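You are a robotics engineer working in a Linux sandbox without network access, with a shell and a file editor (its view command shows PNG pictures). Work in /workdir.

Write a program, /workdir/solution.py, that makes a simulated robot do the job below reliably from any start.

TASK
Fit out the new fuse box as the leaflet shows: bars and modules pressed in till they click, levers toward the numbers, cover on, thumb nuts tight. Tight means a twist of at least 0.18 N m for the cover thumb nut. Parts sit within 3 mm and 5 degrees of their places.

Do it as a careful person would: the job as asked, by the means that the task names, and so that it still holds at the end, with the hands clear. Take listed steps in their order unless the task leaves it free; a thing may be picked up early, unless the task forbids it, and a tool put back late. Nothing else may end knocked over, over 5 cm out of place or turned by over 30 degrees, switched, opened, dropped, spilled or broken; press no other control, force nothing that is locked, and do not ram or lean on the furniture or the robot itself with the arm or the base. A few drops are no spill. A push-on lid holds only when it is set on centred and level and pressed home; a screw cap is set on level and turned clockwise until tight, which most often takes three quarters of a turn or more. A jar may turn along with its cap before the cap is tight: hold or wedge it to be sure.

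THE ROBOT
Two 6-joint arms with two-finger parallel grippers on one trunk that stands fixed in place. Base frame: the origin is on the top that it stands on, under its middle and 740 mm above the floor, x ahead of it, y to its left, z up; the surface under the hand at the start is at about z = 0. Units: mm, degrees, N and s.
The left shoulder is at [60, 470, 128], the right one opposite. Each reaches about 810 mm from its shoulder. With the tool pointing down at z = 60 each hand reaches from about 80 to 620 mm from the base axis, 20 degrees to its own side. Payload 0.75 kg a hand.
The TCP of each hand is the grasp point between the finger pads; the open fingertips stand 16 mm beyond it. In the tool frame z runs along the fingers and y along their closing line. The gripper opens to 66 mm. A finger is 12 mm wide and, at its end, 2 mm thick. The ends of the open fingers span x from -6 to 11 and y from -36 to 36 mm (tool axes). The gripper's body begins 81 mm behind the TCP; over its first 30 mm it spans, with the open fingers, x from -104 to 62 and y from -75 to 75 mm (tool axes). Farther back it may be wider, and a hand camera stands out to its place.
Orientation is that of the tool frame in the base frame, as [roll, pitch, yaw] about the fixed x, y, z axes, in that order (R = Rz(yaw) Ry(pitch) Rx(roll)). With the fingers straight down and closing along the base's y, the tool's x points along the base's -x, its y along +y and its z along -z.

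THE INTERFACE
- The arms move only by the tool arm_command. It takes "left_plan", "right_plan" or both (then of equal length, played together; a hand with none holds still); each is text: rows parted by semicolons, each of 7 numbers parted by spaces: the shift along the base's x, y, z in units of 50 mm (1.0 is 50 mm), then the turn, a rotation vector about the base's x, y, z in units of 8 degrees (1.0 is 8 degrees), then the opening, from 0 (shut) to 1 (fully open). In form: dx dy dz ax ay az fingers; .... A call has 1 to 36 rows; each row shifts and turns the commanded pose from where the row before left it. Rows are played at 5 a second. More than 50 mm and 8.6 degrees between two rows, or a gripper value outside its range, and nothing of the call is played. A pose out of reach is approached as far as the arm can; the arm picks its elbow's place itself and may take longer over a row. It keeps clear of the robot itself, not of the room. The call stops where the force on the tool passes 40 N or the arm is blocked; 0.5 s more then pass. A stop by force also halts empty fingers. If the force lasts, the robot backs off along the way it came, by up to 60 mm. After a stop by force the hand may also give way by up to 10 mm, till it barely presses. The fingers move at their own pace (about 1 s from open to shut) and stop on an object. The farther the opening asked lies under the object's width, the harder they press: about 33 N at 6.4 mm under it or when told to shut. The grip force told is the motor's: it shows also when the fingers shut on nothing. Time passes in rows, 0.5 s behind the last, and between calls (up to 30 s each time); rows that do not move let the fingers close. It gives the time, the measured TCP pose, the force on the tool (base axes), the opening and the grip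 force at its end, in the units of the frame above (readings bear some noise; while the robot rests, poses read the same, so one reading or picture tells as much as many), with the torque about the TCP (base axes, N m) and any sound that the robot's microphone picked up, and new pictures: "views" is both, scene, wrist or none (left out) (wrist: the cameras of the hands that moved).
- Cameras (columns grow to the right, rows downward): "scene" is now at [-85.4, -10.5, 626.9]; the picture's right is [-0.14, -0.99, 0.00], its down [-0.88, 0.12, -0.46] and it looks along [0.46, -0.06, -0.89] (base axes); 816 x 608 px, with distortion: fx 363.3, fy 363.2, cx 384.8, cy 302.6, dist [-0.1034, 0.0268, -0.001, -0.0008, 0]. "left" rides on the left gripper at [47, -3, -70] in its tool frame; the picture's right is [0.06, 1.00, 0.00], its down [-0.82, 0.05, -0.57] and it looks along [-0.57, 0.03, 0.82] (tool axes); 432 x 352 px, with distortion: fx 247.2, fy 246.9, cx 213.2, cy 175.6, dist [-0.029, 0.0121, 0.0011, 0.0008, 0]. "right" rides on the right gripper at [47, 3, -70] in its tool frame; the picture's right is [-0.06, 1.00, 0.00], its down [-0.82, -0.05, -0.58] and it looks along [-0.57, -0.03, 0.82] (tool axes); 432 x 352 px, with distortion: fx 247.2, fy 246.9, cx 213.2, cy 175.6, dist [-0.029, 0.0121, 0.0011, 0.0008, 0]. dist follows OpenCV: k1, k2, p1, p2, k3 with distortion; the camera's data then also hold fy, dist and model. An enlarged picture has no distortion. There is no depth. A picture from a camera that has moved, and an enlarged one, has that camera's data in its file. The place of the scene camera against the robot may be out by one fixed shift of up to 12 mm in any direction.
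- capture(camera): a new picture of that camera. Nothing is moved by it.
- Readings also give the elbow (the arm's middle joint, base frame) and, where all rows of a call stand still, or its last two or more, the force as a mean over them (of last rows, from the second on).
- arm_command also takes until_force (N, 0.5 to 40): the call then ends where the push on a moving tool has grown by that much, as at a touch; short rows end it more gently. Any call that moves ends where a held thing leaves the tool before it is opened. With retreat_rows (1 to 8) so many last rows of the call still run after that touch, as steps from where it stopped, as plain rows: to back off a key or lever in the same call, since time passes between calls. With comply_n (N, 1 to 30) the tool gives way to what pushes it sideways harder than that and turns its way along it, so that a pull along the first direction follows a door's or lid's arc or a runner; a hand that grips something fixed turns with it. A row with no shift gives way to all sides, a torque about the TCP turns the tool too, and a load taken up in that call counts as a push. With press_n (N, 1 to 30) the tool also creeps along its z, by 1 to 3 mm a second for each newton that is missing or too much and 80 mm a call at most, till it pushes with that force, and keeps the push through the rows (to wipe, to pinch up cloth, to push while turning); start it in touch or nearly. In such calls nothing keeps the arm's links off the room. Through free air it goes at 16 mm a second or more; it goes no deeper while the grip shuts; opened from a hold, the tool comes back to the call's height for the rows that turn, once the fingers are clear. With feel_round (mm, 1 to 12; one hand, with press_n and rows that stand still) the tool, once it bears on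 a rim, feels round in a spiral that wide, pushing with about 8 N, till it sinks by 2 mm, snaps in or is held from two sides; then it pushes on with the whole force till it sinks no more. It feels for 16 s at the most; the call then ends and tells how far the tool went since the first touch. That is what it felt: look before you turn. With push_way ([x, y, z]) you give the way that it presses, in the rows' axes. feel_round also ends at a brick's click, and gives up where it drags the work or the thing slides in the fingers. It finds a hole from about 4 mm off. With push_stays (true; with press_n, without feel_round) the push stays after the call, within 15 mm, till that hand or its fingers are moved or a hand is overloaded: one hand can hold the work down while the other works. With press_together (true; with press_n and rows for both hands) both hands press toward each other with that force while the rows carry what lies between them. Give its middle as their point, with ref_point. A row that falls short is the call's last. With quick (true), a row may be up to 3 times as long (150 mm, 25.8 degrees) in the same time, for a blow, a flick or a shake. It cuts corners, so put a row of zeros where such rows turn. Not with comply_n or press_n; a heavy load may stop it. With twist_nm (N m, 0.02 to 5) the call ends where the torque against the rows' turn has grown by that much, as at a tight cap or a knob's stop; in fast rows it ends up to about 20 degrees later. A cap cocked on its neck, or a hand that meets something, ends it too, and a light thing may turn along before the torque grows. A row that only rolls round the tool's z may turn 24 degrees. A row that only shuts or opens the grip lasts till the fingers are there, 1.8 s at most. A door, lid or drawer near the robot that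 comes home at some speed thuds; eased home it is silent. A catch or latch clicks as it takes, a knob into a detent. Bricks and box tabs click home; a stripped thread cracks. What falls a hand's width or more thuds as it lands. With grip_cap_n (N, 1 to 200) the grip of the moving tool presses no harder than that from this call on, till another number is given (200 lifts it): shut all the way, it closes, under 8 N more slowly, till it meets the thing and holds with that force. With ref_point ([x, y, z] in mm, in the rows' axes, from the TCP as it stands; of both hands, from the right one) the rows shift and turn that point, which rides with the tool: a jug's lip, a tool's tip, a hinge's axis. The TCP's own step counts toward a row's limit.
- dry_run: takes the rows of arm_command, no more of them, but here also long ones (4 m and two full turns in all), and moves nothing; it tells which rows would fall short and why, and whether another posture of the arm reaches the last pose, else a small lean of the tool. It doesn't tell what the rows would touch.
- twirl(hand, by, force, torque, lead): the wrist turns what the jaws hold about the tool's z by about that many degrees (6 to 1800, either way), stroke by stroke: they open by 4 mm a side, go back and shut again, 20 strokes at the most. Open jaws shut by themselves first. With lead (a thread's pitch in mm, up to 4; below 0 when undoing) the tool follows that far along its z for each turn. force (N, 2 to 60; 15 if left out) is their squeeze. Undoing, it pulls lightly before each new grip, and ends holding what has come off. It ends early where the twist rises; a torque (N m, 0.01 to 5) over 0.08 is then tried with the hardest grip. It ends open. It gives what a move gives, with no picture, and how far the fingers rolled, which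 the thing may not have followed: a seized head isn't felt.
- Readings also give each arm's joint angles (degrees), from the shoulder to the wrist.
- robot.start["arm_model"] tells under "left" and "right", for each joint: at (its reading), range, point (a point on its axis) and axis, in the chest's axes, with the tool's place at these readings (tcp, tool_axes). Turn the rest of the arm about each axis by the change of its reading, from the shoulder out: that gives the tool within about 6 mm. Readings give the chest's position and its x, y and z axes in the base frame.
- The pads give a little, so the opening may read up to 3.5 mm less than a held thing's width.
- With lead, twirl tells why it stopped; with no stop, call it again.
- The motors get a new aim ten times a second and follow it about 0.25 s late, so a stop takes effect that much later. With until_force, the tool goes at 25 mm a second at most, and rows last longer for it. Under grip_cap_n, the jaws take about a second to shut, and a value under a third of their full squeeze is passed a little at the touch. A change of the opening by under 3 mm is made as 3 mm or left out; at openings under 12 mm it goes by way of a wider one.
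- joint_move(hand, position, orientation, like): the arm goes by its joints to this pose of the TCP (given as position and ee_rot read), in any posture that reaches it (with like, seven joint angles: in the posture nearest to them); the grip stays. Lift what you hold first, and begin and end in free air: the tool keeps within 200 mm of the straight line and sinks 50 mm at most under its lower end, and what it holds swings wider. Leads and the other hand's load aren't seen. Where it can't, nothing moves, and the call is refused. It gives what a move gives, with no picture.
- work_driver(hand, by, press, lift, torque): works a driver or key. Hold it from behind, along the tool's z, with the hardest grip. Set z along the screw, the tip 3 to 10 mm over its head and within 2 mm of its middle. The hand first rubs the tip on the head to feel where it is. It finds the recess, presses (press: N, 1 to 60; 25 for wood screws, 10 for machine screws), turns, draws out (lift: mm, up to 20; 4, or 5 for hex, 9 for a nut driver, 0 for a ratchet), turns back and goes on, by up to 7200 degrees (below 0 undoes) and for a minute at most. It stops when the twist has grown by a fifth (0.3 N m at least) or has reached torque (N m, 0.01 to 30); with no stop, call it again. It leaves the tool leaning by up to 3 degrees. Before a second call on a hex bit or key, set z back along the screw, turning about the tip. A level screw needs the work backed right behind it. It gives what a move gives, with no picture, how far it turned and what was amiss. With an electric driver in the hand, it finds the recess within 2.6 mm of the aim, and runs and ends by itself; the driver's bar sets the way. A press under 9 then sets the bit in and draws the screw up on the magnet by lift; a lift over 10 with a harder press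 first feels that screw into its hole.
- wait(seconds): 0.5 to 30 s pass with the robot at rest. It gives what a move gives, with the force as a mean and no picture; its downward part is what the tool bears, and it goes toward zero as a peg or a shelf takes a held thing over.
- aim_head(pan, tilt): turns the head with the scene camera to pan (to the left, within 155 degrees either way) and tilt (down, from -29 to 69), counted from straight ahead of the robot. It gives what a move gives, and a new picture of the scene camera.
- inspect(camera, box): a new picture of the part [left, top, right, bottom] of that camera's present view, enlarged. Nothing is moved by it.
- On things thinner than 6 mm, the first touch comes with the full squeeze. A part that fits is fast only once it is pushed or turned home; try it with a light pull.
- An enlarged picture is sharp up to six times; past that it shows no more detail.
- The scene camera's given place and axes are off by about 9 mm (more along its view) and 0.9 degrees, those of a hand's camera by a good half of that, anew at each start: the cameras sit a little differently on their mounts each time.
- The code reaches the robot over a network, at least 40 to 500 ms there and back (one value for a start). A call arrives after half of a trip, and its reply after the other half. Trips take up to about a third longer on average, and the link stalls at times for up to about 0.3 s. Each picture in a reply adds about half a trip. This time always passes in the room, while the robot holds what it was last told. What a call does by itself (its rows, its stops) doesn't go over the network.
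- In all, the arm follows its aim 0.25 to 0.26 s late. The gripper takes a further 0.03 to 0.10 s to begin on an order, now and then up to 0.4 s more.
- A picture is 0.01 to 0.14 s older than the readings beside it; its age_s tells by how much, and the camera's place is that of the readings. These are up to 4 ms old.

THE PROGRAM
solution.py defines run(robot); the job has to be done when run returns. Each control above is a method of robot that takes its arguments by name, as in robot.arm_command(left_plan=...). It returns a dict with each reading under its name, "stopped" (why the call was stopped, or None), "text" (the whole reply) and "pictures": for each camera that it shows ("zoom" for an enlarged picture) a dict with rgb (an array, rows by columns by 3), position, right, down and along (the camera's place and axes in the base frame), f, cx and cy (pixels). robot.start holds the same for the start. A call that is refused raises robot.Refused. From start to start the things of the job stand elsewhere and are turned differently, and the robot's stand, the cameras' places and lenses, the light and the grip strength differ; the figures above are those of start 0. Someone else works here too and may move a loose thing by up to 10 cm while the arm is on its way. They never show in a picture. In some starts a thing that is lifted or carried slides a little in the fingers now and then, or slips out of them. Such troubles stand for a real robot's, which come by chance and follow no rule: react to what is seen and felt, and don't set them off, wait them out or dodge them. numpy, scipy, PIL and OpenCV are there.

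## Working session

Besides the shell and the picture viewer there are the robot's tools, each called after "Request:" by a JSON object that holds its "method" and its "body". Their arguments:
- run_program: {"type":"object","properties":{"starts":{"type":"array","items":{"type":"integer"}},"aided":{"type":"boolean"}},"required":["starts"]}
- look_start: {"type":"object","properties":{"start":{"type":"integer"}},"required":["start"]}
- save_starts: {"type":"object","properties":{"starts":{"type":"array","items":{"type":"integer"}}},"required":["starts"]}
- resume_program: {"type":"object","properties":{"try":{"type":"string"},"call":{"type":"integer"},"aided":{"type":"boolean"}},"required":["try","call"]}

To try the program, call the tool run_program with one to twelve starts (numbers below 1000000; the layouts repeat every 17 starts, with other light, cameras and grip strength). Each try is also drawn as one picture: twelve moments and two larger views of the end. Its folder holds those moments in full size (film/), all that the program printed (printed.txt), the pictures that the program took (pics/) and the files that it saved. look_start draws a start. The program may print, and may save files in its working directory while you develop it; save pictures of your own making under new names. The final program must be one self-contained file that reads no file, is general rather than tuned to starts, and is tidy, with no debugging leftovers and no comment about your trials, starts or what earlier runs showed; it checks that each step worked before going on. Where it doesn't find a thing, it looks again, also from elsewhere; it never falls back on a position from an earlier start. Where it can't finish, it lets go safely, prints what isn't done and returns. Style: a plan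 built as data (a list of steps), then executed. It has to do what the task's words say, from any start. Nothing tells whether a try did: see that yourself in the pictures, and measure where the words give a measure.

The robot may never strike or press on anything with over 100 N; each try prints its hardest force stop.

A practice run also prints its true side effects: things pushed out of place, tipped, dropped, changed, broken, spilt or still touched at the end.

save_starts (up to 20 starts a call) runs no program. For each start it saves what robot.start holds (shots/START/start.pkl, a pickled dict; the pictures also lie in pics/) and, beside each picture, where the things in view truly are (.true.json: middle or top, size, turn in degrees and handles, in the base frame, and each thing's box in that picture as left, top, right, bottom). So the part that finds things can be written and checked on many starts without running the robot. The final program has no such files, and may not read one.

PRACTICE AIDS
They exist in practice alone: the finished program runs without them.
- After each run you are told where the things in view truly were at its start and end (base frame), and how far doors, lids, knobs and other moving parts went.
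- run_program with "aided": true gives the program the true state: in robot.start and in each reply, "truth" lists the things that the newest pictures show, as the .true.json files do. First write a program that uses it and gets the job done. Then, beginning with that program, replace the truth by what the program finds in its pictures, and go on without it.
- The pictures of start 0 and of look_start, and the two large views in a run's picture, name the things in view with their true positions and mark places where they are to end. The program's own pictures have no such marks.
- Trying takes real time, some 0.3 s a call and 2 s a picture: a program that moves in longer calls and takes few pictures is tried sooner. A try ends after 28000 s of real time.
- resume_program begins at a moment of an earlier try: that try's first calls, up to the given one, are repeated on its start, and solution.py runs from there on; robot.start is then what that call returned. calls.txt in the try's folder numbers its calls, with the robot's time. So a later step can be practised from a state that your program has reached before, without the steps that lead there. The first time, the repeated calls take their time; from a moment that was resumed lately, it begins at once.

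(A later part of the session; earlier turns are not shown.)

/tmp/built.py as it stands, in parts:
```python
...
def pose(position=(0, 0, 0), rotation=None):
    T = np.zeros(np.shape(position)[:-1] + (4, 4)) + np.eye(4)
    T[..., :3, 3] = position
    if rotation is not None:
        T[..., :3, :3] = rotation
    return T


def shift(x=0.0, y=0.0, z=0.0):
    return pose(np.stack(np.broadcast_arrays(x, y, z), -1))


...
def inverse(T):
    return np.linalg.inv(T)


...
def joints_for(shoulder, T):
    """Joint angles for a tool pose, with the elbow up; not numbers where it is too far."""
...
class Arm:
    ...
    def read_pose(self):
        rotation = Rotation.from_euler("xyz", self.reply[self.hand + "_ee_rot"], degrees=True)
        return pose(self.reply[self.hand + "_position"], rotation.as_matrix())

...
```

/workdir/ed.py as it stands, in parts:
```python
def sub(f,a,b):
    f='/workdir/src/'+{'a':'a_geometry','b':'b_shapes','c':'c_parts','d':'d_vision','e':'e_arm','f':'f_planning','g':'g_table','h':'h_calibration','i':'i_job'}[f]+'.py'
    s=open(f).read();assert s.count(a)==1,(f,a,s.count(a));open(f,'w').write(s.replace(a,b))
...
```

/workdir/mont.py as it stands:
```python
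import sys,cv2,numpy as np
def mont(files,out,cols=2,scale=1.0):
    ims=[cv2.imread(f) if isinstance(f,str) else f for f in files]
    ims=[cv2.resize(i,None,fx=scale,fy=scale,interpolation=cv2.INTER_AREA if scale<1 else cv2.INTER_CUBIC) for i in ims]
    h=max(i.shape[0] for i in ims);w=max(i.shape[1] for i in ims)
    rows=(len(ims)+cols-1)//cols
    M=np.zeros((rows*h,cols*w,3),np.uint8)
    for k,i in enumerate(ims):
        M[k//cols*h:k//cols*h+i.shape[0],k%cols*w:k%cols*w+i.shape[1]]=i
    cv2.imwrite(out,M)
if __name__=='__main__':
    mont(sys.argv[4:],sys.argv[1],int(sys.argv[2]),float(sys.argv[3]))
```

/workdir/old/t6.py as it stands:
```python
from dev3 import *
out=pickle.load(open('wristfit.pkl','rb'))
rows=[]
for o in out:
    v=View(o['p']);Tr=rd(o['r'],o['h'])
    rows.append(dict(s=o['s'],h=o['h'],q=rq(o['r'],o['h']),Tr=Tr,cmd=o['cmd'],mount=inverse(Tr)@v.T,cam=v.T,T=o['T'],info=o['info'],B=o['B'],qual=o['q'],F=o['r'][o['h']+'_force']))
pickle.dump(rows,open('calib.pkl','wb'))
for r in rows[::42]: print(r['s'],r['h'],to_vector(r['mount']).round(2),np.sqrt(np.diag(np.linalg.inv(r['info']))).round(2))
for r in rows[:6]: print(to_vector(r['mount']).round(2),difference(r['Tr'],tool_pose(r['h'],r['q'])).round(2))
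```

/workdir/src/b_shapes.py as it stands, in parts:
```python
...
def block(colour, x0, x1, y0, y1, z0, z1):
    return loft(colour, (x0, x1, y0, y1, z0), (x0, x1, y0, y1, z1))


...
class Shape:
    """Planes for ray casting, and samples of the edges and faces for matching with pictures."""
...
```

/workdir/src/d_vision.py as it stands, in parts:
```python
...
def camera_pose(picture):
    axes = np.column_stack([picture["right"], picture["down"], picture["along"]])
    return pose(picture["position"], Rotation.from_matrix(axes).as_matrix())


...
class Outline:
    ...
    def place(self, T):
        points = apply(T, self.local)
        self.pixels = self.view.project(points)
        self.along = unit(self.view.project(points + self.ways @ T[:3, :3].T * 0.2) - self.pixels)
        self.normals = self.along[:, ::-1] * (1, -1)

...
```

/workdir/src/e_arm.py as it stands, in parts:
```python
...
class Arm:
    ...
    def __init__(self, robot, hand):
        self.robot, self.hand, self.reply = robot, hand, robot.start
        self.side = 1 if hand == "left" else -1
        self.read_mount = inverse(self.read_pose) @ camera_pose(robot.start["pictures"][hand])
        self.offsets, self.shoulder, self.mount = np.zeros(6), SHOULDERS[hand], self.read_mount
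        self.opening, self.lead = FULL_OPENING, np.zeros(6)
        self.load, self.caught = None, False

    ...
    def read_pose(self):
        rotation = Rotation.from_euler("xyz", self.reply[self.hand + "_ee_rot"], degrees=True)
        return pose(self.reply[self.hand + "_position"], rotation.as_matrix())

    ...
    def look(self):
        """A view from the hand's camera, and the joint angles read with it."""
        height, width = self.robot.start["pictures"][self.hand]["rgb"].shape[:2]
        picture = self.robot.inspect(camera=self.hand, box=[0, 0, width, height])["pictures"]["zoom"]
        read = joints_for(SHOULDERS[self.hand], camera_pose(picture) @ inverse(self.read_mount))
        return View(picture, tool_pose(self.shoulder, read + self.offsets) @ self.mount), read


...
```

```bash
cd /workdir; cat src/f_planning.py src/g_table.py
```

```text
# ---------------------------------------------------------------------------
# Room to move in
# ---------------------------------------------------------------------------

CELL, MAP_LOW, MAP_SHAPE = 2.5, np.array([-350.0, -1200.0]), (470, 960)
LEVELS = np.r_[0:100:3, 102:320:12, 700]
LEVEL_AT = np.searchsorted(LEVELS, np.arange(701), side="right") - 1
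FOOT_ROOM = Shape([rod("dark", 0, 0, radius, 0, height) for radius, height in ((112, 80), (100, 128), (72, 180))])
FIXTURES = [(Shape([rod("steel", 0, 0, 52, 0, 40), block("steel", -150, 28, -28, 28, 0, 700)]), np.eye(4)),
            *((FOOT_ROOM, shift(*place[:2])) for place in SHOULDERS.values())]


def cells_of(points):
    return np.clip((points[..., :2] - MAP_LOW) / CELL + 0.5, 0, np.array(MAP_SHAPE) - 1).astype(np.int32)


def relief(things):
    """The height of the things over each cell of the table."""
    heights = np.zeros(MAP_SHAPE, np.float32)
    for shape, T in things:
        for vertices, _ in shape.pieces:
            points = apply(T, vertices)
            cells = cells_of(points)
            low, high = cells.min(0), cells.max(0) + 1
            patch = np.zeros(high - low, np.float32)
            cv2.fillConvexPoly(patch, cv2.convexHull((cells - low)[:, ::-1].copy()), float(points[:, 2].max()))
            heights[low[0]:high[0], low[1]:high[1]] = np.maximum(heights[low[0]:high[0], low[1]:high[1]], patch)
    return heights


class Room:
    """Tells how far points are from all that stands on the table; everything counts as reaching down to it."""

    def __init__(self, heights):
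        self.distances = np.zeros((len(LEVELS), *MAP_SHAPE), np.uint8)
        below = np.full(MAP_SHAPE, 200.0, np.float32)
        for index, level in enumerate(LEVELS):
            beside = np.minimum(cv2.distanceTransform(np.uint8(heights <= level), cv2.DIST_L2, 3), 100) * CELL
            below = np.minimum(np.clip(beside - CELL / 2, 0, 200), below + 1.5 * (level - LEVELS[max(index - 1, 0)]))
            self.distances[index] = below

    def round(self, poses, points):
        """For each pose, the least distance of the points that ride with it, and the height of the lowest."""
        points = apply(np.float32(poses), points).astype(np.float32)
        cells, levels = cells_of(points), LEVEL_AT[np.clip(points[..., 2], 0, 700).astype(np.int32)]
        return self.distances[levels, cells[..., 0], cells[..., 1]].min(-1).astype(float), points[..., 2].min(-1)

    def for_hand(self, tools, opening):
        """The room round the fingers, and round the gripper's body."""
        round_fingers, lowest_finger = self.round(tools, finger_cloud(opening))
        round_body, lowest = self.round(tools, GRIPPER_BODY.cloud)
        return np.where(lowest_finger > 0.5, round_fingers, 0), np.minimum(round_body, 1.5 * lowest)

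    def for_forearm(self, shoulder, q):
        return self.round(joint_frames(shoulder, q)[3], np.outer(np.arange(0, 301, 30), (0, 0, 1)))[0] - 38


def passage(arm, room, end):
    """Joint angles for a way to `end` that keeps the hand and its load clear of everything."""
    def clearance(path):
        tools = tool_pose(arm.shoulder, path)
        rooms = [*room.for_hand(tools, max(round(arm.width), round(arm.opening))), room.for_forearm(arm.shoulder, path)]
        if arm.load:
            rooms += room.round(tools @ arm.load.in_hand, arm.load.shape.cloud)
        return np.minimum(np.min(rooms, 0), 3 * joint_margin(path) + 24)

    def tucked(q, share):
        return q + share * (np.r_[q[0], TUCKED[1:5], q[5]] - q)

    start, shares = arm.joints, (0, 0.2, 0.4, 0.7, 1, 1.3)
    ways = [[start, tucked(start, a), tucked(end, b), end] for a, b in sorted(itertools.product(shares, shares), key=sum)]
    for _ in range(120):
        first, last = tucked(start, RANDOM.uniform(0, 1.2)), tucked(end, RANDOM.uniform(0, 1.2))
        between = tucked(start + RANDOM.uniform(0, 1, 6) * (end - start), 1) + RANDOM.normal(0, 1, 6) * (10, 15, 15, 10, 10, 40)
        ways.append([start, first, between, last, end])
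    at_ends, best = clearance(np.array([start, end])), (-np.inf, None)
    for corners in ways:
        path = joint_steps(arm.shoulder, corners, 12.0, 4.0)
        count = np.arange(len(path))
        wanted = np.minimum(28, np.minimum(at_ends[0] + 2 * count, at_ends[1] + 2 * count[::-1]) - 3)
        best = max(best, ((clearance(path) - wanted).min(), corners), key=lambda way: way[0])
        if best[0] >= 0:
            break
    if best[0] < -18:
        raise Trouble(f"there is no free way for the {arm.hand} arm")
    return joint_steps(arm.shoulder, best[1])


# ---------------------------------------------------------------------------
# Routes: how a part gets to its seat, by way of other places on the table where one grip won't do
# ---------------------------------------------------------------------------

LEG_COST = 12.0


@dataclass
class Leg:
    """One arm takes the part with one grip and brings it to a pose."""
    arm: Arm
    grip: Grip
    to: np.ndarray
    final: bool
    cost: float


def shortfall(value, least, ample):
    """A cost that rises from 0 to 1 as the value sinks from ample to least, and has no end below that."""
    return np.where(value < least, np.inf, np.clip((ample - value) / (ample - least), 0, 1) ** 2)


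def grip_costs(arm, grip, poses, room, lift, at_seat=False):
    """How awkward it is for an arm to have this grip on a part at each of the poses."""
    tools, costs = poses @ grip.T, np.full(len(poses), np.inf)
    fine = tools[:, 2, 2] < -0.3
    if fine.any():
        stages = np.array([tools[fine], grip.before(poses[fine], 40), raised(tools[fine], lift)])
        margins = joint_margin(joints_for(arm.shoulder, stages)) + np.array([[0], [2], [2]])
        costs[fine] = 3 * shortfall(margins.min(0), 3, 16)
    fine = np.isfinite(costs)
    if fine.any():
        q = joints_for(arm.shoulder, tools[fine])
        round_fingers, round_body = room.for_hand(tools[fine], grip.opening)
        if grip.spare:
            round_body = np.minimum(round_body, room.for_hand(grip.before(poses[fine], 40), grip.opening)[1])
        costs[fine] += 8 * shortfall(np.minimum(round_body, room.for_forearm(arm.shoulder, q)), 6, 36)
        costs[fine] += (wrist_reach(q) / 560) ** 4 + (tools[fine, 2, 2] + 1) * 3
        if not at_seat:
            costs[fine] += 6 * shortfall(round_fingers, 1, 14) + grip.pick_cost
    return costs


def resting_places(kind, room, count):
    """Free poses on the table, away from the arms' feet, and the cost of their lack of room or steadiness."""
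    places = RANDOM.uniform((70, -640, 0), (560, 640, 0), (8 * count, 3))
    places = places[np.all([size((places - shoulder)[:, :2]) > 215 for shoulder in SHOULDERS.values()], 0)]
    sides = RANDOM.integers(len(kind.unsteadiness), size=len(places)) * (RANDOM.random(len(places)) < 0.75)
    poses = pose(places) @ turn(2, RANDOM.uniform(0, 360, len(places))) @ kind.rests[sides] @ turn(2, RANDOM.choice(kind.symmetries, len(places)))
    costs = 3 * shortfall(room.round(poses, kind.shape.cloud[::2])[0], 10, 35)
    chosen = np.argsort(costs + RANDOM.uniform(0, 3, len(costs)))[:min(count, np.isfinite(costs).sum())]
    return poses[chosen], costs[chosen] + np.array(kind.unsteadiness)[sides[chosen]]


def best_leg(step, start, seat, room, holds, place_count):
    """The first leg of the best way from the pose `start`. A hold is an arm, a grip and their cost at the start."""
    kind, at_start = step.kind, np.array([cost for _, _, cost in holds])
    seats = seat @ turn(2, np.array(kind.symmetries, float))
    at_seats = np.array([grip_costs(arm, grip, seats, room, step.fastening.over, True) + grip.seat_cost for arm, grip, _ in holds])
    strokes = np.maximum.accumulate([np.roll(at_seats, k, 1) for k in range(1 + step.fastening.stroke * len(seats) // 360)])
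    at_seats = np.min([cost + 3 * shortened for shortened, cost in enumerate(strokes[:-5:-1])], 0)
    costs, ends = at_seats, seats
    if (at_start + at_seats.min(1)).min() > LEG_COST and place_count:
        places, cramped = resting_places(kind, room, place_count)
        at_places = np.array([grip_costs(arm, grip, places, room, 70) for arm, grip, _ in holds])
        onward = at_seats.min(1)
        for _ in range(4):
            from_place = (at_places + LEG_COST + onward[:, None]).min(0) + cramped
            onward = np.minimum(onward, (at_places + from_place).min(1, initial=np.inf))
        costs, ends = np.hstack([at_seats, at_places + from_place]), np.vstack([seats, places])
    total = at_start[:, None] + costs + size(ends[:, :3, 3] - start[:3, 3]) / 400
    hold, end = np.unravel_index(total.argmin(), total.shape)
    return Leg(*holds[hold][:2], ends[end], end < len(seats), total[hold, end])


def seating_leg(arms, step, seat, room):
    """The best arm and grip for a part that sits at its seat already."""
    return best_leg(step, seat, seat, room, [(arm, grip, 0.0) for arm, grip in itertools.product(arms, step.kind.grips)], 0)


def route(arms, step, start, seat, room, failed):
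    """The next leg for a part at the pose `start`, or else in a hand. Grips like the failed ones are shunned."""
    def holds(choice):
        return [(arm, grip, grip_costs(arm, grip, start[None], room, 45)[0] + 5 * sum(map(grip.is_like, failed)))
                for arm, grip in itertools.product(arms, choice)]

    held = start is None
    if held:
        hand = next(arm for arm in arms if arm.load)
        start, grip = hand.tool @ hand.load.in_hand, replace(hand.load.grip, T=inverse(hand.load.in_hand))
        usual = [(arm, other, np.inf) for arm, other in itertools.product(arms, step.kind.grips)]
        usual.append((hand, replace(grip, seat_cost=np.inf) if hand.load.askew else grip, 0.0))
    else:
        usual = holds(step.kind.grips)
    leg = best_leg(step, start, seat, room, usual, 520)
    if leg.cost > 4 * LEG_COST:
        spare = [] if held else [hold for hold in holds(step.kind.spare_grips) if np.isfinite(hold[2])]
        spare.sort(key=lambda hold: hold[2] + RANDOM.uniform(0, 8))
        leg = min(leg, best_leg(step, start, seat, room, usual + spare[:100], 1200), key=lambda leg: leg.cost)
    if not np.isfinite(leg.cost):
        raise Trouble("no grip brings it toward its seat")
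    return leg


# ---------------------------------------------------------------------------
# What lies where, as the head's camera sees it
# ---------------------------------------------------------------------------

PARKED = np.array([12.0, -35.0, 113.0, 0.0, 35.0, 0.0])
ROUGHLY_ON_TABLE, ON_TABLE = spreads(10, 10, 9, 1.1, 1.1, 3), spreads(6, 6, 2, 0.7, 0.7, 4)
LINKS = {0: Shape([block("dark", -32, 32, -52, 52, -60, 28)]),
         1: Shape([block("dark", -22, 22, -24, 24, 0, 300), block("dark", -35, 100, -62, 62, 250, 345)]),
         3: Shape([block("dark", -40, 40, -45, 45, 0, 330)]), 6: Shape(GRIPPER_BODY.pieces + finger_pieces(66, 4, True))}
POLE = Shape([rod("steel", 0, 0, 56, 0, 20), loft("steel", (-30, 30, -30, 30, 0), (-140, -80, -28, 28, 400))])
ARM_FOOT = Shape([rod("dark", 0, 0, 114, 0, 20), rod("dark", 0, 0, 70, 0, 80), block("dark", -220, 0, -75, 75, 0, 50)])


def park(arms, room=None):
    """Folds the arms up and back, out of the head's sight. Without a map they draw straight back first."""
    for arm in arms:
        start = arm.joints
        parked = np.r_[PARKED[0] * arm.side, PARKED[1:5], np.clip(start[5], -100, 100)]
        if np.abs(start - parked)[:5].max() > 8:
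            back = np.r_[start[0], -25, 95, 0, 75, start[5]]
            arm.follow(passage(arm, room, parked) if room else joint_steps(arm.shoulder, [start, back, parked]), 0)


class Table:
    """The poses of the base, the leaflets and the loose parts, and the heights of all else."""

    def __init__(self, robot, arms):
        self.robot, self.arms = robot, arms
        self.correction = np.eye(4)
        self.base, self.leaflets, self.loose, self.seated = None, [], {}, []
        self.clutter = np.zeros(MAP_SHAPE, np.float32)
        self.view, (self.pan, self.tilt) = None, robot.start["head pan, tilt"]
        self.pans = (self.pan, 42.0, -42.0)

    @property
    def box(self):
        """The base with the parts that are seated on it, as one shape."""
        return assembly(tuple(self.seated))

    def things(self, without=None):
        found = [(self.box, self.base)] * (self.base is not None)
        return found + [(step.kind.shape, T) for step, T in self.loose.items() if step is not without]

    def scenery(self):
        """The leaflets and the robot itself."""
        found = [(LEAFLET.shape, T) for T in self.leaflets] + [(POLE, np.eye(4))]
        for arm in self.arms:
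            frames = joint_frames(arm.shoulder, arm.joints)
            found += [(ARM_FOOT, shift(*arm.shoulder[:2]))] + [(shape, frames[index]) for index, shape in LINKS.items()]
        return found

    def room(self, without=None):
        things = self.things(without) + FIXTURES + [(LEAFLET_STEPS, T) for T in self.leaflets]
        return Room(np.maximum(self.clutter, relief(things)))

    def look(self, points=None):
        """The whole view of the head's camera, or an enlarged one round some points."""
        lens = self.robot.start["pictures"]["scene"]
        corner = np.array(lens["rgb"].shape[1::-1], float)
        low, high = np.zeros(2), corner
        if points is not None:
            flat = (self.view.project(points) - self.view.centre) / self.view.f
            radial = np.minimum(np.sum(flat ** 2, 1, keepdims=True), 2.0)
            pixels = flat * (1 + lens["dist"][0] * radial + lens["dist"][1] * radial ** 2) * lens["f"] + (lens["cx"], lens["cy"])
            extent = corner * np.clip(((np.ptp(pixels, axis=0) + 24) / corner).max(), 1 / 5, 1)
            low = np.clip((pixels.min(0) + pixels.max(0) - extent) / 2, 0, corner - extent)
            high = low + extent
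        picture = self.robot.inspect(camera="scene", box=[int(value) for value in (*low, *high)])["pictures"]["zoom"]
        return View(picture, camera_pose(picture) @ self.correction)

    def find(self, kind, hint=None, effort=1):
        """The fit of a thing on the table that is not yet accounted for, or None. A hint is tried before searching."""
        taken = self.things() + self.scenery()
        occupied, views = relief(taken[:len(self.things()) + len(self.leaflets)]) > 0, []

        def tried(T):
            middle = apply(T, kind.shape.middle)
            if occupied[tuple(cells_of(middle))]:
                return NO_FIT
            if not any(size(middle - seen) < 20 for seen, _ in views):
                views.append((middle, self.look(apply(T, kind.shape.vertices))))
            view = min(views, key=lambda entry: size(entry[0] - middle))[1]
            return judged(view, kind, T, taken, *((ROUGHLY_ON_TABLE, 4) if kind.shape.span > 320 else (ON_TABLE, 1)))

        def rank(fit):
            """Between poses that look the same, the hint's holds, or else the more usual way of lying."""
            if hint is not None and size(difference(fit.T, hint)[3:]) < 30:
                return fit.quality + 0.06
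            return fit.quality - 0.04 * (min(fit.T[2, 0], fit.T[2, 2]) < -0.5 or (kind is NUT and fit.T[2, 2] < 0.5))

        fit = NO_FIT if hint is None else tried(hint)
        if fit.quality < GOOD_MATCH:
            fit = max([fit, *map(tried, search(self.view, kind, taken, effort))], key=rank)
        if fit.quality > 0:
            fit = max([fit, *map(tried, kind.lookalikes(fit.T))], key=rank)
        note("find", kind.colour, round(fit.quality, 2), effort)
        return fit if fit.quality > (GOOD_MATCH if effort == 1 else FAIR_MATCH) else None

    def find_stray(self, step):
        """The best fit of a part that may lie in any way, on or against other things."""
        kind, known, scenery = step.kind, self.things(step), self.scenery()
        spots, fits = [], [NO_FIT]
        for T in [*Novelty(self.view, known, scenery, self.clutter).search(kind, 1)[0], self.base @ pose(-kind.shape.middle)]:
            if all(size((apply(T, kind.shape.middle) - spot)[:2]) > 70 for spot in spots):
                spots.append(apply(T, kind.shape.middle))
        for spot in spots:
            view = self.look(spot + np.outer(SIDES, (1, 1.35, 0)) * max(110, 0.65 * kind.shape.span))
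            fits.append(fallen(Novelty(view, known, scenery, self.clutter), kind, known + scenery))
        fit = max(fits, key=lambda fit: fit.quality)
        note("stray", step.name, fit.quality, len(spots), apply(fit.T, kind.shape.middle), fit.T[2, :3], view=fit.view, draw=[(kind.shape, fit.T)])
        return fit

    def find_at_seat(self, step):
        seat = raised(self.base @ step.seat, step.fastening.resting / 2)
        view = self.look(apply(seat, step.kind.shape.vertices))
        fit = judged(view, step.kind, seat, self.things(step) + self.scenery(), spreads(1.5, 1.5, 3, 1.5, 1.5, 1), 2)
        note("seat?", step.name, fit.quality, difference(inverse(self.base) @ fit.T, step.seat), view=view, draw=[(step.kind.shape, fit.T)])
        return fit

    def find_parts(self, steps, strays=False):
        """Looks for the parts of these steps: the easiest first, since each one found explains some of the picture."""
        hints, scores = {step: self.loose.pop(step, None) for step in steps}, {}
        hints = {step: T if T is not None and step.kind.lies_flat(T) else None for step, T in hints.items()}
        steps = sorted(steps, key=lambda step: (step.kind is not COVER, step.kind.colour in ("white", "dark"),
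                                                step.kind is NUT, hints[step] is None))
        for effort in (1, 2, 3):
            for step in steps:
                fit = None if step in self.loose else self.find(step.kind, hints[step], effort)
                if fit:
                    self.loose[step], scores[step] = step.kind.levelled(fit.T), fit.quality
        for step in steps if strays else ():
            hint, middle = hints[step], step.kind.shape.middle
            unmoved = step in scores and hint is not None and size(apply(self.loose[step], middle) - apply(hint, middle)) < 6
            in_view = hint is None or self.view.shows(self.view.project(hint[:3, 3]), 25)
            if in_view and scores.get(step, 0) < (GOOD_MATCH if unmoved else SURE_MATCH):
                fit = self.find_stray(step)
                if fit.quality > max(FAIR_MATCH, 1.15 * scores.get(step, 0)):
                    self.loose[step] = fit.T

    def follow_base(self):
        """Finds the base anew if it is no longer where it was."""
        tallest = max([step.kind for step in self.seated] or [BASE], key=lambda kind: kind.shape.high[2])
        kind, before, self.base = replace(BASE, shape=self.box, colour=tallest.colour), self.base, None
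        fit = self.find(kind, hint=before, effort=2)
        self.base = before if fit is None or size(difference(fit.T, before)) < 3 else BASE.levelled(fit.T)
        note("follow", fit is not None, difference(self.base, before))

    def face(self, pan):
        """Turns the head, unless it looks that way, and takes a new picture."""
        if abs(pan - self.pan) > 1:
            self.robot.aim_head(pan=pan, tilt=self.tilt)
        self.pan = pan
        self.view = self.look()

    def find_leaflets(self):
        """Adds the leaflets in view that stand within reach."""
        for _ in range(3):
            taken = self.things() + self.scenery()
            found = [T for T in search(self.view, LEAFLET, taken, 2)
                     if T[0, 3] < TABLE_HIGH[0] and all(abs(T[1, 3] - other[1, 3]) > 410 for other in self.leaflets)]
            if not found or resemblance(self.view, LEAFLET.shape, found[0][None], np.float32(~self.view.silhouette(taken)), 1.5) < 0.24:
                break
            prior = spreads(8, 8, 1, 0.3, 0.3, 2)
            fits = [sight(self.view, LEAFLET.shape, T, prior, taken) for T in found[:3] if size(T[:3, 3] - found[0][:3, 3]) < 40]
            self.leaflets.append(LEAFLET.levelled(max(fits, key=lambda fit: fit.quality).T))

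    def map_clutter(self, views):
        """Whatever else hides the table may reach as high over each cell as it does in the pictures."""
        points = np.dstack([MAP_LOW + CELL * np.moveaxis(np.indices(MAP_SHAPE), 0, -1), np.zeros(MAP_SHAPE)])
        self.clutter, seen, levels = np.zeros(MAP_SHAPE, np.float32), points[..., 0] < 0, np.arange(0, 270, 5)
        for view in views:
            wooden = (view.likeness(0) > 0.3) & (view.tone[..., 0] - view.tone[..., 2] > 0.19)
            other = np.uint8((view.ground == 0) & ~wooden & ~view.silhouette(self.things() + self.scenery(), 5))
            other = cv2.morphologyEx(cv2.morphologyEx(other, cv2.MORPH_OPEN, np.ones((2, 2))), cv2.MORPH_CLOSE, np.ones((7, 7)))
            other = np.float32(cv2.dilate(other, np.ones((3, 3))))
            fresh = view.shows(view.project(points), 12) & ~seen
            cells = np.argwhere(fresh & (sample(other, view.project(points)) > 0.5))
            for part in np.array_split(cells, 1 + len(cells) // 10000) if len(cells) else ():
                columns = view.project(points[tuple(part.T)][:, None] + np.outer(levels, (0, 0, 1)))
                covered = (sample(other, columns) > 0.5) | ~view.shows(columns, 0)
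                self.clutter[tuple(part.T)] = 8 + 5 * np.cumprod(covered, 1).sum(1)
            seen |= fresh
        self.clutter[~seen] = 100


FAIR_MATCH, GOOD_MATCH, SURE_MATCH = 0.3, 0.36, 0.52


def judged(view, kind, T, others, prior, tries):
    """Fits a thing near T. The quality here is that of its edges and its colours, and less where little of it shows."""
    others = [(shape, P) for shape, P in others if in_line(view, shape, P, kind.shape, T)]
    fit = sight(view, kind.shape, T, prior, others, tries)
    points = apply(fit.T, kind.shape.cloud[::1 + len(kind.shape.cloud) // 150])
    shown = min(1.0, view.shows(view.project(points)).mean() / 0.85) ** 2 * min(1.0, np.mean(~view.hidden(points, others)) / 0.4)
    return replace(fit, quality=fit.quality * shown * np.sqrt(max(colour_match(view, kind.shape, fit.T, others), 0.0)))


def anyhow(kind, T, shift_error, turn_error):
    """The prior for a part that may be shifted and turned in any way. A nut's turn about its axis does not show."""
    return spreads(*[shift_error] * 3, turn_error, turn_error, 0.2 if kind is NUT else turn_error, axes=T)


def fallen(novelty, kind, others):
    """The best fit among the poses at which a part explains much of what is new in a view."""
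    view, (poses, scores), fits = novelty.view, novelty.search(kind, 2), [NO_FIT]
    for T in poses[scores > max(8 * kind.shape.span, 0.6 * scores.max())]:
        for along in (0, -8, 8):
            start = pose(along * view.T[:3, 2]) @ T
            if novelty.gap(kind.shape, start[None])[0] > -8:
                fits.append(judged(view, kind, start, others, anyhow(kind, T, 3.5, 7), 2))
    shares = novelty.score(kind.shape, np.array([fit.T for fit in fits]), 2.0) / scores.max()
    best = np.argmax([fit.quality * np.clip(share, 0, 1) ** 0.5 for fit, share in zip(fits, shares)])
    note("fallen", scores, shares[best], fits[best].quality)
    return fits[best]


def in_line(view, shape, T, other, P):
    """Whether two things could overlap in a view."""
    a, b = view.project(apply(T, shape.vertices)), view.project(apply(P, other.vertices))
    return bool(np.all(a.min(0) < b.max(0) + 10) and np.all(b.min(0) < a.max(0) + 10))


@lru_cache(maxsize=None)
def assembly(steps):
    return Shape(BASE.shape.pieces + [(apply(step.seat, vertices), colour)
                                      for step in steps for vertices, colour in step.kind.shape.pieces], 2.5)
```

```bash
cd /workdir; cat lib.py dev_drop.py dev_full.py build.py; cat /tmp/t6.py
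```

```text
"""dev: load the sources into one namespace"""
import os;os.environ['OPENBLAS_NUM_THREADS']='1'
import glob,pickle,time,sys
for f in sorted(glob.glob('/workdir/src/*.py')): exec(compile(open(f).read(),f,'exec'))
from mont import mont
cv2.setNumThreads(1)
np.set_printoptions(suppress=True,linewidth=2000,precision=2)
def draw(view,things,scale=2,crop=None,others=(),r=12):
    im=cv2.resize(view.rgb[:,:,::-1],None,fx=scale,fy=scale,interpolation=cv2.INTER_CUBIC)
    for k,(sh,T) in enumerate(things):
        o=Outline(view,sh,T,[t for t in things if t[1] is not T]+list(others),5000)
        for u,v in (o.pixels+0.5)*scale-0.5: cv2.circle(im,(int(u*16),int(v*16)),r,[(255,0,255),(0,255,0),(255,128,0),(0,0,255)][k%4],-1,cv2.LINE_AA,4)
    if crop is not None:
        sh,T=things[0];uv=view.project(apply(T,sh.vertices))*scale;a=np.maximum(uv.min(0)-crop,0).astype(int);b=(uv.max(0)+crop).astype(int)
        im=im[a[1]:b[1],a[0]:b[0]]
    return im
def oldlog(s): return pickle.load(open(sorted(glob.glob(f'/workdir/runs/0[01]?_start{s}/log.pkl'))[-1],'rb'))
KINDS={s.name:s.kind for s in PLAN}
TN={'neutral terminal bar':['neutral bar'],'earth terminal bar':['earth bar'],'main switch':['main switch'],'earth leakage switch':['earth leakage switch'],'blank module':['blank module'],'fuse box cover':['cover'],
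    'circuit breaker':[c+' breaker' for c in ('yellow','blue','orange','green','purple')],'cover thumb nut':['first thumb nut','second thumb nut'],'fuse box base':['base'],'fuse box leaflet':['leaflet']}
KINDS['base']=BASE;KINDS['leaflet']=LEAFLET
def truth_poses(truth):
    out={};cnt={}
    for t in truth:
        if t['name'] not in TN: continue
        k=cnt.get(t['name'],0);cnt[t['name']]=k+1;n=TN[t['name']][k];kind=KINDS[n];x,y,z=t['centre'];yaw=t['yaw']
        if t['tilt']<45: T=shift(x,y,t['foot_top_z'][0])@turn(2,yaw)
        elif 'bar' in n: T=shift(x,y,z)@turn(2,yaw)@turn(0,90)@shift(z=-11.5)
        else: T=shift(x,y,z)@turn(2,yaw+180)@turn(1,-90)@shift(z=-t['size'][2]/2)
        out[n]=T
    return out
class FakeRobot:
    def __init__(s,n):
        d=glob.glob(f'/workdir/runs/01[23]_start{n}')[0];s.S=pickle.load(open(d+'/survey.pkl','rb'));s.start=s.S['start'];s.big=cv2.imread(d+'/big.jpg')[:,:,::-1];s.n=0
        s.arms=[Arm(s,h) for h in('left','right')]
        for a in s.arms: a.reply=s.S['reply']
        s.truth=truth_poses(s.start['truth'])
    def inspect(s,camera,box):
        s.n+=1
        if box[2]-box[0]>800: return {'pictures':{'zoom':s.S['full']}}
        c=s.start['pictures']['scene'];Kb=s.S['Kb'];l,t,r,b=box
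        p=cv2.undistortPoints(np.array([[[l,t],[r,t],[l,b],[r,b]]],float),np.array([[c['f'],0,c['cx']],[0,c['f'],c['cy']],[0,0,1]]),c['dist'],P=Kb)[:,0] if 0 else cv2.undistortPoints(np.array([[l,t],[r,t],[l,b],[r,b]],float)[:,None],np.array([[c['f'],0,c['cx']],[0,c['f'],c['cy']],[0,0,1]]),c['dist'],P=Kb)[:,0]
        lo,hi=p.min(0),p.max(0);k=816/(hi-lo)[0]
        im=cv2.warpAffine(s.big,np.array([[k,0,-lo[0]*k],[0,k,-lo[1]*k]]),(816,606))
        return {'pictures':{'zoom':dict(s.S['full'],rgb=im,f=Kb[0,0]*k,cx=(Kb[0,2]-lo[0])*k,cy=(Kb[1,2]-lo[1])*k)}}
SURV=[34,36,38,40,41,42,44,47,48,50]
NOTE={'n':0,'robot':None,'quiet':False}
def note(*a,view=None,draw=None,**k):
    NOTE['n']+=1;r=NOTE['robot']
    line=' '.join(('%.2f'%x if isinstance(x,float) else str(np.round(x,1)) if isinstance(x,np.ndarray) else str(x)) for x in a)
    if r is None:
        if not NOTE['quiet']: print(line)
        return
    with open('log.txt','a') as f: f.write('%d c%d t%.0f %s\n'%(NOTE['n'],r.calls,r.time,line))
    if view is not None:
        cv2.imwrite('n%04d.jpg'%NOTE['n'],globals()['draw'](view,draw or [],2,r=12),[cv2.IMWRITE_JPEG_QUALITY,85])
        pickle.dump(dict(png=cv2.imencode('.png',view.rgb)[1],f=view.f,centre=view.centre,T=view.T,poses=[T for _,T in draw or []]),open('n%04d.pkl'%NOTE['n'],'wb'))
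def noted(path):
    d=pickle.load(open(path,'rb'));v=View(dict(rgb=cv2.imdecode(d['png'],1),f=d['f'],cx=d['centre'][0],cy=d['centre'][1]),d['T']);return v,d['poses']
class Spy:
    """counts calls, keeps truth"""
    def __init__(s,robot): s._r=robot;s.calls=0;s.time=robot.start.get('time_s',0);s.start=robot.start;s.Refused=robot.Refused;NOTE['robot']=s
    def __getattr__(s,n):
        def call(**k):
            out=getattr(s._r,n)(**k);s.calls+=1;s.time=out.get('time_s',s.time)
            if 'text' in out and n!='inspect':
                with open('replies.txt','a') as f: f.write('c%d %s %s\n%s\n'%(s.calls,n,{a:(b if not isinstance(b,str) else b.count(';')+1) for a,b in k.items()},out['text']))
            return out
        return call
    def truth(s,cam='scene'): return truth_poses(s.capture(camera=cam).get('truth',[]))
def save(job,tag):
    t=job.table;r=NOTE['robot']
    S=dict(arms=[dict(offsets=a.offsets,shoulder=a.shoulder,mount=a.mount,read_mount=a.read_mount,opening=a.opening,lead=a.lead,reply={k:v for k,v in a.reply.items() if k!='pictures'},
        caught=a.caught,load=a.load and (PLAN.index(a.load.step),vars(a.load.grip),a.load.in_hand)) for a in job.arms],start=r.start,
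        table=dict(correction=t.correction,base=t.base,leaflets=t.leaflets,clutter=t.clutter,pan=t.pan,tilt=t.tilt,pans=t.pans),loose={PLAN.index(s):T for s,T in t.loose.items()},seated=[PLAN.index(s) for s in t.seated],
        calls=r.calls,seen_base=getattr(job,'seen_base',None))
    pickle.dump(S,open(f'state_{tag}.pkl','wb'));note('STATE',tag,'call',r.calls)
def restore(robot,path):
    S=pickle.load(open(path,'rb'));robot.start=S['start'];robot.calls=S['calls'];job=Job(robot)
    for a,d in zip(job.arms,S['arms']):
        a.__dict__.update(d)
        if d['load']: st=PLAN[d['load'][0]];a.load=Load(st,Grip(**d['load'][1]),d['load'][2],st.kind.shape)
    job.table.__dict__.update(S['table']);job.table.loose={PLAN[k]:T for k,T in S['loose'].items()};job.table.seated=[PLAN[k] for k in S['seated']];job.seen_base=S['seen_base']
    return job
import sys; sys.path.insert(0,'/workdir')
from lib import *
import traceback,resource
class DropJob(Job):
    """dev: lets each part fall once, somewhere on its way"""
    dropped=[];where=None
    def approach(self,arm,seat):
        st=arm.load.step;t=self.table
        if st not in self.dropped:
            self.dropped.append(st);rng=np.random.default_rng()
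            for _ in range(50):
                off=rng.uniform((-130,-110,0),(130,110,50))*(0.3 if st.kind is COVER else 1)
                T=moved(t.base@shift(*off)@raised(seat,st.fastening.over+12+(20 if st.kind.shape.high[2]<30 else 0)),np.r_[0,0,0,rng.normal(0,1,3)*((12,12,25) if st.kind is not COVER else (3,3,8))])
                tool=T@inverse(arm.load.in_hand)
                if joint_margin(joints_for(arm.shoulder,tool))>5 and t.room().round(T[None],st.kind.shape.cloud)[0][0]>8: break
            self.hover(arm,tool[None],t.room());arm.set_opening(66);arm.play(arm.still(3));arm.set_opening(0)
            known=[(o.kind.shape,P) for o,P in t.loose.items()]+[(o.kind.shape,t.base@o.seat) for o in t.seated]
            tr=[(x['name'],x['centre'],x['tilt']) for x in self.robot.capture(camera='scene').get('truth',[]) if st.name in TN.get(x['name'],[]) and all(size(np.array(x['centre'])-apply(P,sh.middle))>12 for sh,P in known)]
            note('DROP',st.name,off,tr)
            self.where=np.array(tr[0][1]) if len(tr)==1 else None
            raise Trouble('dropped')
        return super().approach(arm,seat)
    def look_again(self,step,caught):
        save(self,'pre%d'%NOTE['robot'].calls)
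        super().look_again(step,caught)
        if self.where is not None:
            v=self.table.look(self.where+np.outer(SIDES,(1,1.35,0))*max(110,0.65*step.kind.shape.span));self.where=None
            note('dropview',view=v,draw=[(step.kind.shape,self.table.loose[step])] if step in self.table.loose else [])
def run(robot):
    robot=Spy(robot);t0=time.time()
    try:
        job=DropJob(robot);job.prepare();save(job,'prep')
        for k,st in enumerate(PLAN):
            job.carry_out(st);save(job,str(k))
            t=robot.truth()
            if 'base' in t and st.name in t: note('TRUTH',st.name,difference(inverse(t['base'])@t[st.name],st.seat),t['base'][:2,3])
        job.finish();print('DONE')
    except Exception: note('FAILED',traceback.format_exc());print(traceback.format_exc()[-90:])
    print('cpu %.0f real %.0f MB %d'%(time.process_time(),time.time()-t0,resource.getrusage(0).ru_maxrss//1000))
import sys; sys.path.insert(0,'/workdir')
from lib import *
import traceback
def run(robot):
    robot=Spy(robot);t0=time.time()
    try:
        job=Job(robot);job.prepare();save(job,'prep')
        for k,st in enumerate(PLAN):
            job.carry_out(st);save(job,str(k))
            t=robot.truth()
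            if 'base' in t and st.name in t: note('TRUTH',st.name,difference(inverse(t['base'])@t[st.name],st.seat),t['base'][:2,3])
        job.finish();print('DONE cpu %.0f real %.0f'%(time.process_time(),time.time()-t0))
    except Exception: note('FAILED',traceback.format_exc());print(traceback.format_exc()[-120:])
"""dev: joins src/*.py into a self-contained program, without the note(...) calls"""
import ast,glob,sys
text=''.join(open(f).read() for f in sorted(glob.glob('/workdir/src/*.py')))
drop=set()
for node in ast.walk(ast.parse(text)):
    if isinstance(node,ast.Expr) and isinstance(node.value,ast.Call) and getattr(node.value.func,'id','')=='note':
        drop|=set(range(node.lineno,node.end_lineno+1))
lines=[l for k,l in enumerate(text.splitlines(),1) if k not in drop and not l.rstrip().endswith('# dev')]
out='\n'.join(lines)+'\n'
ast.parse(out);assert 'note(' not in out
open(sys.argv[1] if len(sys.argv)>1 else '/workdir/solution.py','w').write(out)
print(len(lines),'lines; longest',max(map(len,lines)))
from p3 import *
import re
for run,state in (('035_start103','033_start103'),('033_start103',)*2,('033_start105',)*2,('033_start106',)*2,('033_start92',)*2,('033_start77',)*2):
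    r=R();r.Refused=Exception;job=restore(r,f'runs/{state}/state_prep.pkl');c0=r.calls
    s=open(f'runs/{run}/replies.txt').read();rep={}
    for b in re.split(r'\n(?=c\d+ )',s):
        n=int(b.split()[0][1:]);g=lambda k:eval((re.search(k+r': (.*)',b) or [0,'0'])[1])
        rep[n]={h+k:g(h+k) for h in ('left','right') for k in ('_position','_ee_rot')}
    rows={'left':[],'right':[]}
    for l in open(f'runs/{run}/log.txt'):
        w=l.split()
        if len(w)>3 and w[3]=='load' and int(w[1][1:])>c0 and int(w[1][1:])-1 in rep:
            d=pickle.load(open(f'runs/{run}/n{int(w[0]):04d}.pkl','rb'))
            for a in job.arms:
                a.reply=rep[int(w[1][1:])-1];tool=d['T']@inverse(a.mount)
                if size(tool[:3,3]-a.tool[:3,3])<10: rows[a.hand].append(np.r_[a.tool[:3,:3].ravel(),difference(tool,a.tool)[:3],a.tool[:3,3],int(w[1][1:])])
    for a in job.arms:
        x=np.array(rows[a.hand])
        if len(x)>25:
            A=np.vstack([np.c_[r[:9].reshape(3,3),np.eye(3)] for r in x]);y=x[:,9:12].ravel();p=np.linalg.solve(A.T@A+0.3*np.eye(6),A.T@y);e=(y-A@p).reshape(-1,3)
            print(run,a.hand,len(x),p,'resid',1.48*np.median(np.abs(e),0),'step',1.48*np.median(np.abs(np.diff(e,axis=0)),0)/1.41)
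            if run=='033_start103' and a.hand=='right': print(np.c_[x[:,9:]][::5])
```

```bash
cd /workdir; cat ed.py; python - <<'E'
from ed import *
sub('e','''        self.side = 1 if hand == "left" else -1
''','''        self.side, self.drift = 1 if hand == "left" else -1, np.zeros(3)
''')
sub('e','''        return pose(self.reply[self.hand + "_position"], rotation.as_matrix())''','''        return pose(self.reply[self.hand + "_position"] + self.drift, rotation.as_matrix())''')
sub('e','''        """A view from the hand's camera, and the joint angles read with it."""''','''        """A view from the hand's camera, and the joint angles read with it. Later readings are made to agree with it."""''')
sub('e','''        read = joints_for(SHOULDERS[self.hand], camera_pose(picture) @ inverse(self.read_mount))
''','''        stated = camera_pose(picture) @ inverse(self.read_mount)
        self.drift = np.clip(self.drift + stated[:3, 3] - self.read_pose[:3, 3], -2.5, 2.5)
        read = joints_for(SHOULDERS[self.hand], stated)
''')
sub('f','''FIXTURES = [(Shape([rod("steel", 0, 0, 52, 0, 40), block("steel", -150, 28, -28, 28, 0, 700)]), np.eye(4)),
            *((FOOT_ROOM, shift(*place[:2])) for place in SHOULDERS.values())]''','''TRUNK_ROOM = Shape([rod("steel", 0, 0, 52, 0, 50), rod("steel", 0, 0, 36, 0, 130),
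                    block("steel", -150, 0, -24, 24, 0, 200), block("steel", -150, -20, -28, 28, 0, 700)])
FIXTURES = [(TRUNK_ROOM, np.eye(4)), *((FOOT_ROOM, shift(*place[:2])) for place in SHOULDERS.values())]''')
E
sed -i 's/read_mount=a.read_mount,/read_mount=a.read_mount,drift=a.drift,/' lib.py
sed -i 's/def look_again(self,step,caught):/def look_again(self,step,caught,afresh):/; s/super().look_again(step,caught)/super().look_again(step,caught,afresh)/' dev_drop.py
cat u3.py | head -40; (time python u3.py '(0,0,0,0,0)') 2>&1 | tail -30
```

```text
def sub(f,a,b):
    f='/workdir/src/'+{'a':'a_geometry','b':'b_shapes','c':'c_parts','d':'d_vision','e':'e_arm','f':'f_planning','g':'g_table','h':'h_calibration','i':'i_job'}[f]+'.py'
    s=open(f).read();assert s.count(a)==1,(f,a,s.count(a));open(f,'w').write(s.replace(a,b))
def between(f,a,b,new):
    """replaces from the start of a up to (not including) b"""
    f='/workdir/src/'+{'a':'a_geometry','b':'b_shapes','c':'c_parts','d':'d_vision','e':'e_arm','f':'f_planning','g':'g_table','h':'h_calibration','i':'i_job'}[f]+'.py'
    s=open(f).read();assert s.count(a)==1,(f,a,s.count(a));i=s.index(a);j=len(s) if b is None else s.index(b,i+1);open(f,'w').write(s[:i]+new+s[j:])
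import lib
from lib import *
NOTE['quiet']=True
par=eval(sys.argv[1]);lib.DAMP,lib.SOFT,lib.LEVEL,lib.SLOPE,lib.THIN=par
sc=[];lib.note=lambda *a,**k: sc.append(a[1:]) if a[0]=='find' else None
for s in SURV:
    r=FakeRobot(s);t=Table(r,r.arms);t.view=t.look();t0=time.time();P=r.truth;sc.clear()
    f=t.find(BASE,effort=2);out='%d base %.2f %.0f '%(s,f.quality,size(difference(f.T,P['base'])[3:]))
    t.correction=inverse(t.view.T)@P['base']@inverse(f.T)@t.view.T;t.base=P['base'];t.view=t.look()
    t.find_leaflets();t.find_parts(PLAN)
    for st in PLAN:
        if st not in t.loose: out+=st.name+' NONE; ';continue
        d=min([difference(t.loose[st]@turn(2,y),P[n]) for y in st.kind.symmetries for n in P if KINDS[n] is st.kind],key=size)
        if size(d[:3])>8 or (size(d[3:])>4 and st.kind is not NUT): out+=st.name+' %d/%d; '%(size(d[:3]),size(d[3:]))
    print(par,out,len(t.leaflets),'low',sorted((round(float(x[1]),2),x[0]) for x in sc)[:3],'%.0fs'%(time.time()-t0),flush=True)
(0, 0, 0, 0, 0) 34 base 0.42 0  1 low [(0.42, 'steel'), (0.46, 'green'), (0.48, 'orange')] 31s
(0, 0, 0, 0, 0) 36 base 0.40 0  3 low [(0.4, 'green'), (0.4, 'steel'), (0.4, 'yellow')] 27s
(0, 0, 0, 0, 0) 38 base 0.43 1  2 low [(0.42, 'yellow'), (0.43, 'steel'), (0.47, 'dark')] 26s
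(0, 0, 0, 0, 0) 40 base 0.41 1  2 low [(0.34, 'yellow'), (0.39, 'purple'), (0.41, 'green')] 28s
(0, 0, 0, 0, 0) 41 base 0.43 1  2 low [(0.43, 'steel'), (0.43, 'yellow'), (0.44, 'green')] 26s
(0, 0, 0, 0, 0) 42 base 0.44 1  3 low [(0.18, 'white'), (0.35, 'green'), (0.35, 'green')] 31s
(0, 0, 0, 0, 0) 44 base 0.49 1  2 low [(0.45, 'dark'), (0.45, 'yellow'), (0.47, 'white')] 26s
(0, 0, 0, 0, 0) 47 base 0.42 1  2 low [(0.37, 'yellow'), (0.42, 'steel'), (0.43, 'blue')] 26s
(0, 0, 0, 0, 0) 48 base 0.41 2  2 low [(0.41, 'steel'), (0.44, 'green'), (0.45, 'orange')] 26s
(0, 0, 0, 0, 0) 50 base 0.37 2  2 low [(0.37, 'steel'), (0.41, 'green'), (0.44, 'orange')] 28s

real	4m34.641s
user	4m27.003s
sys	0m7.278s
```

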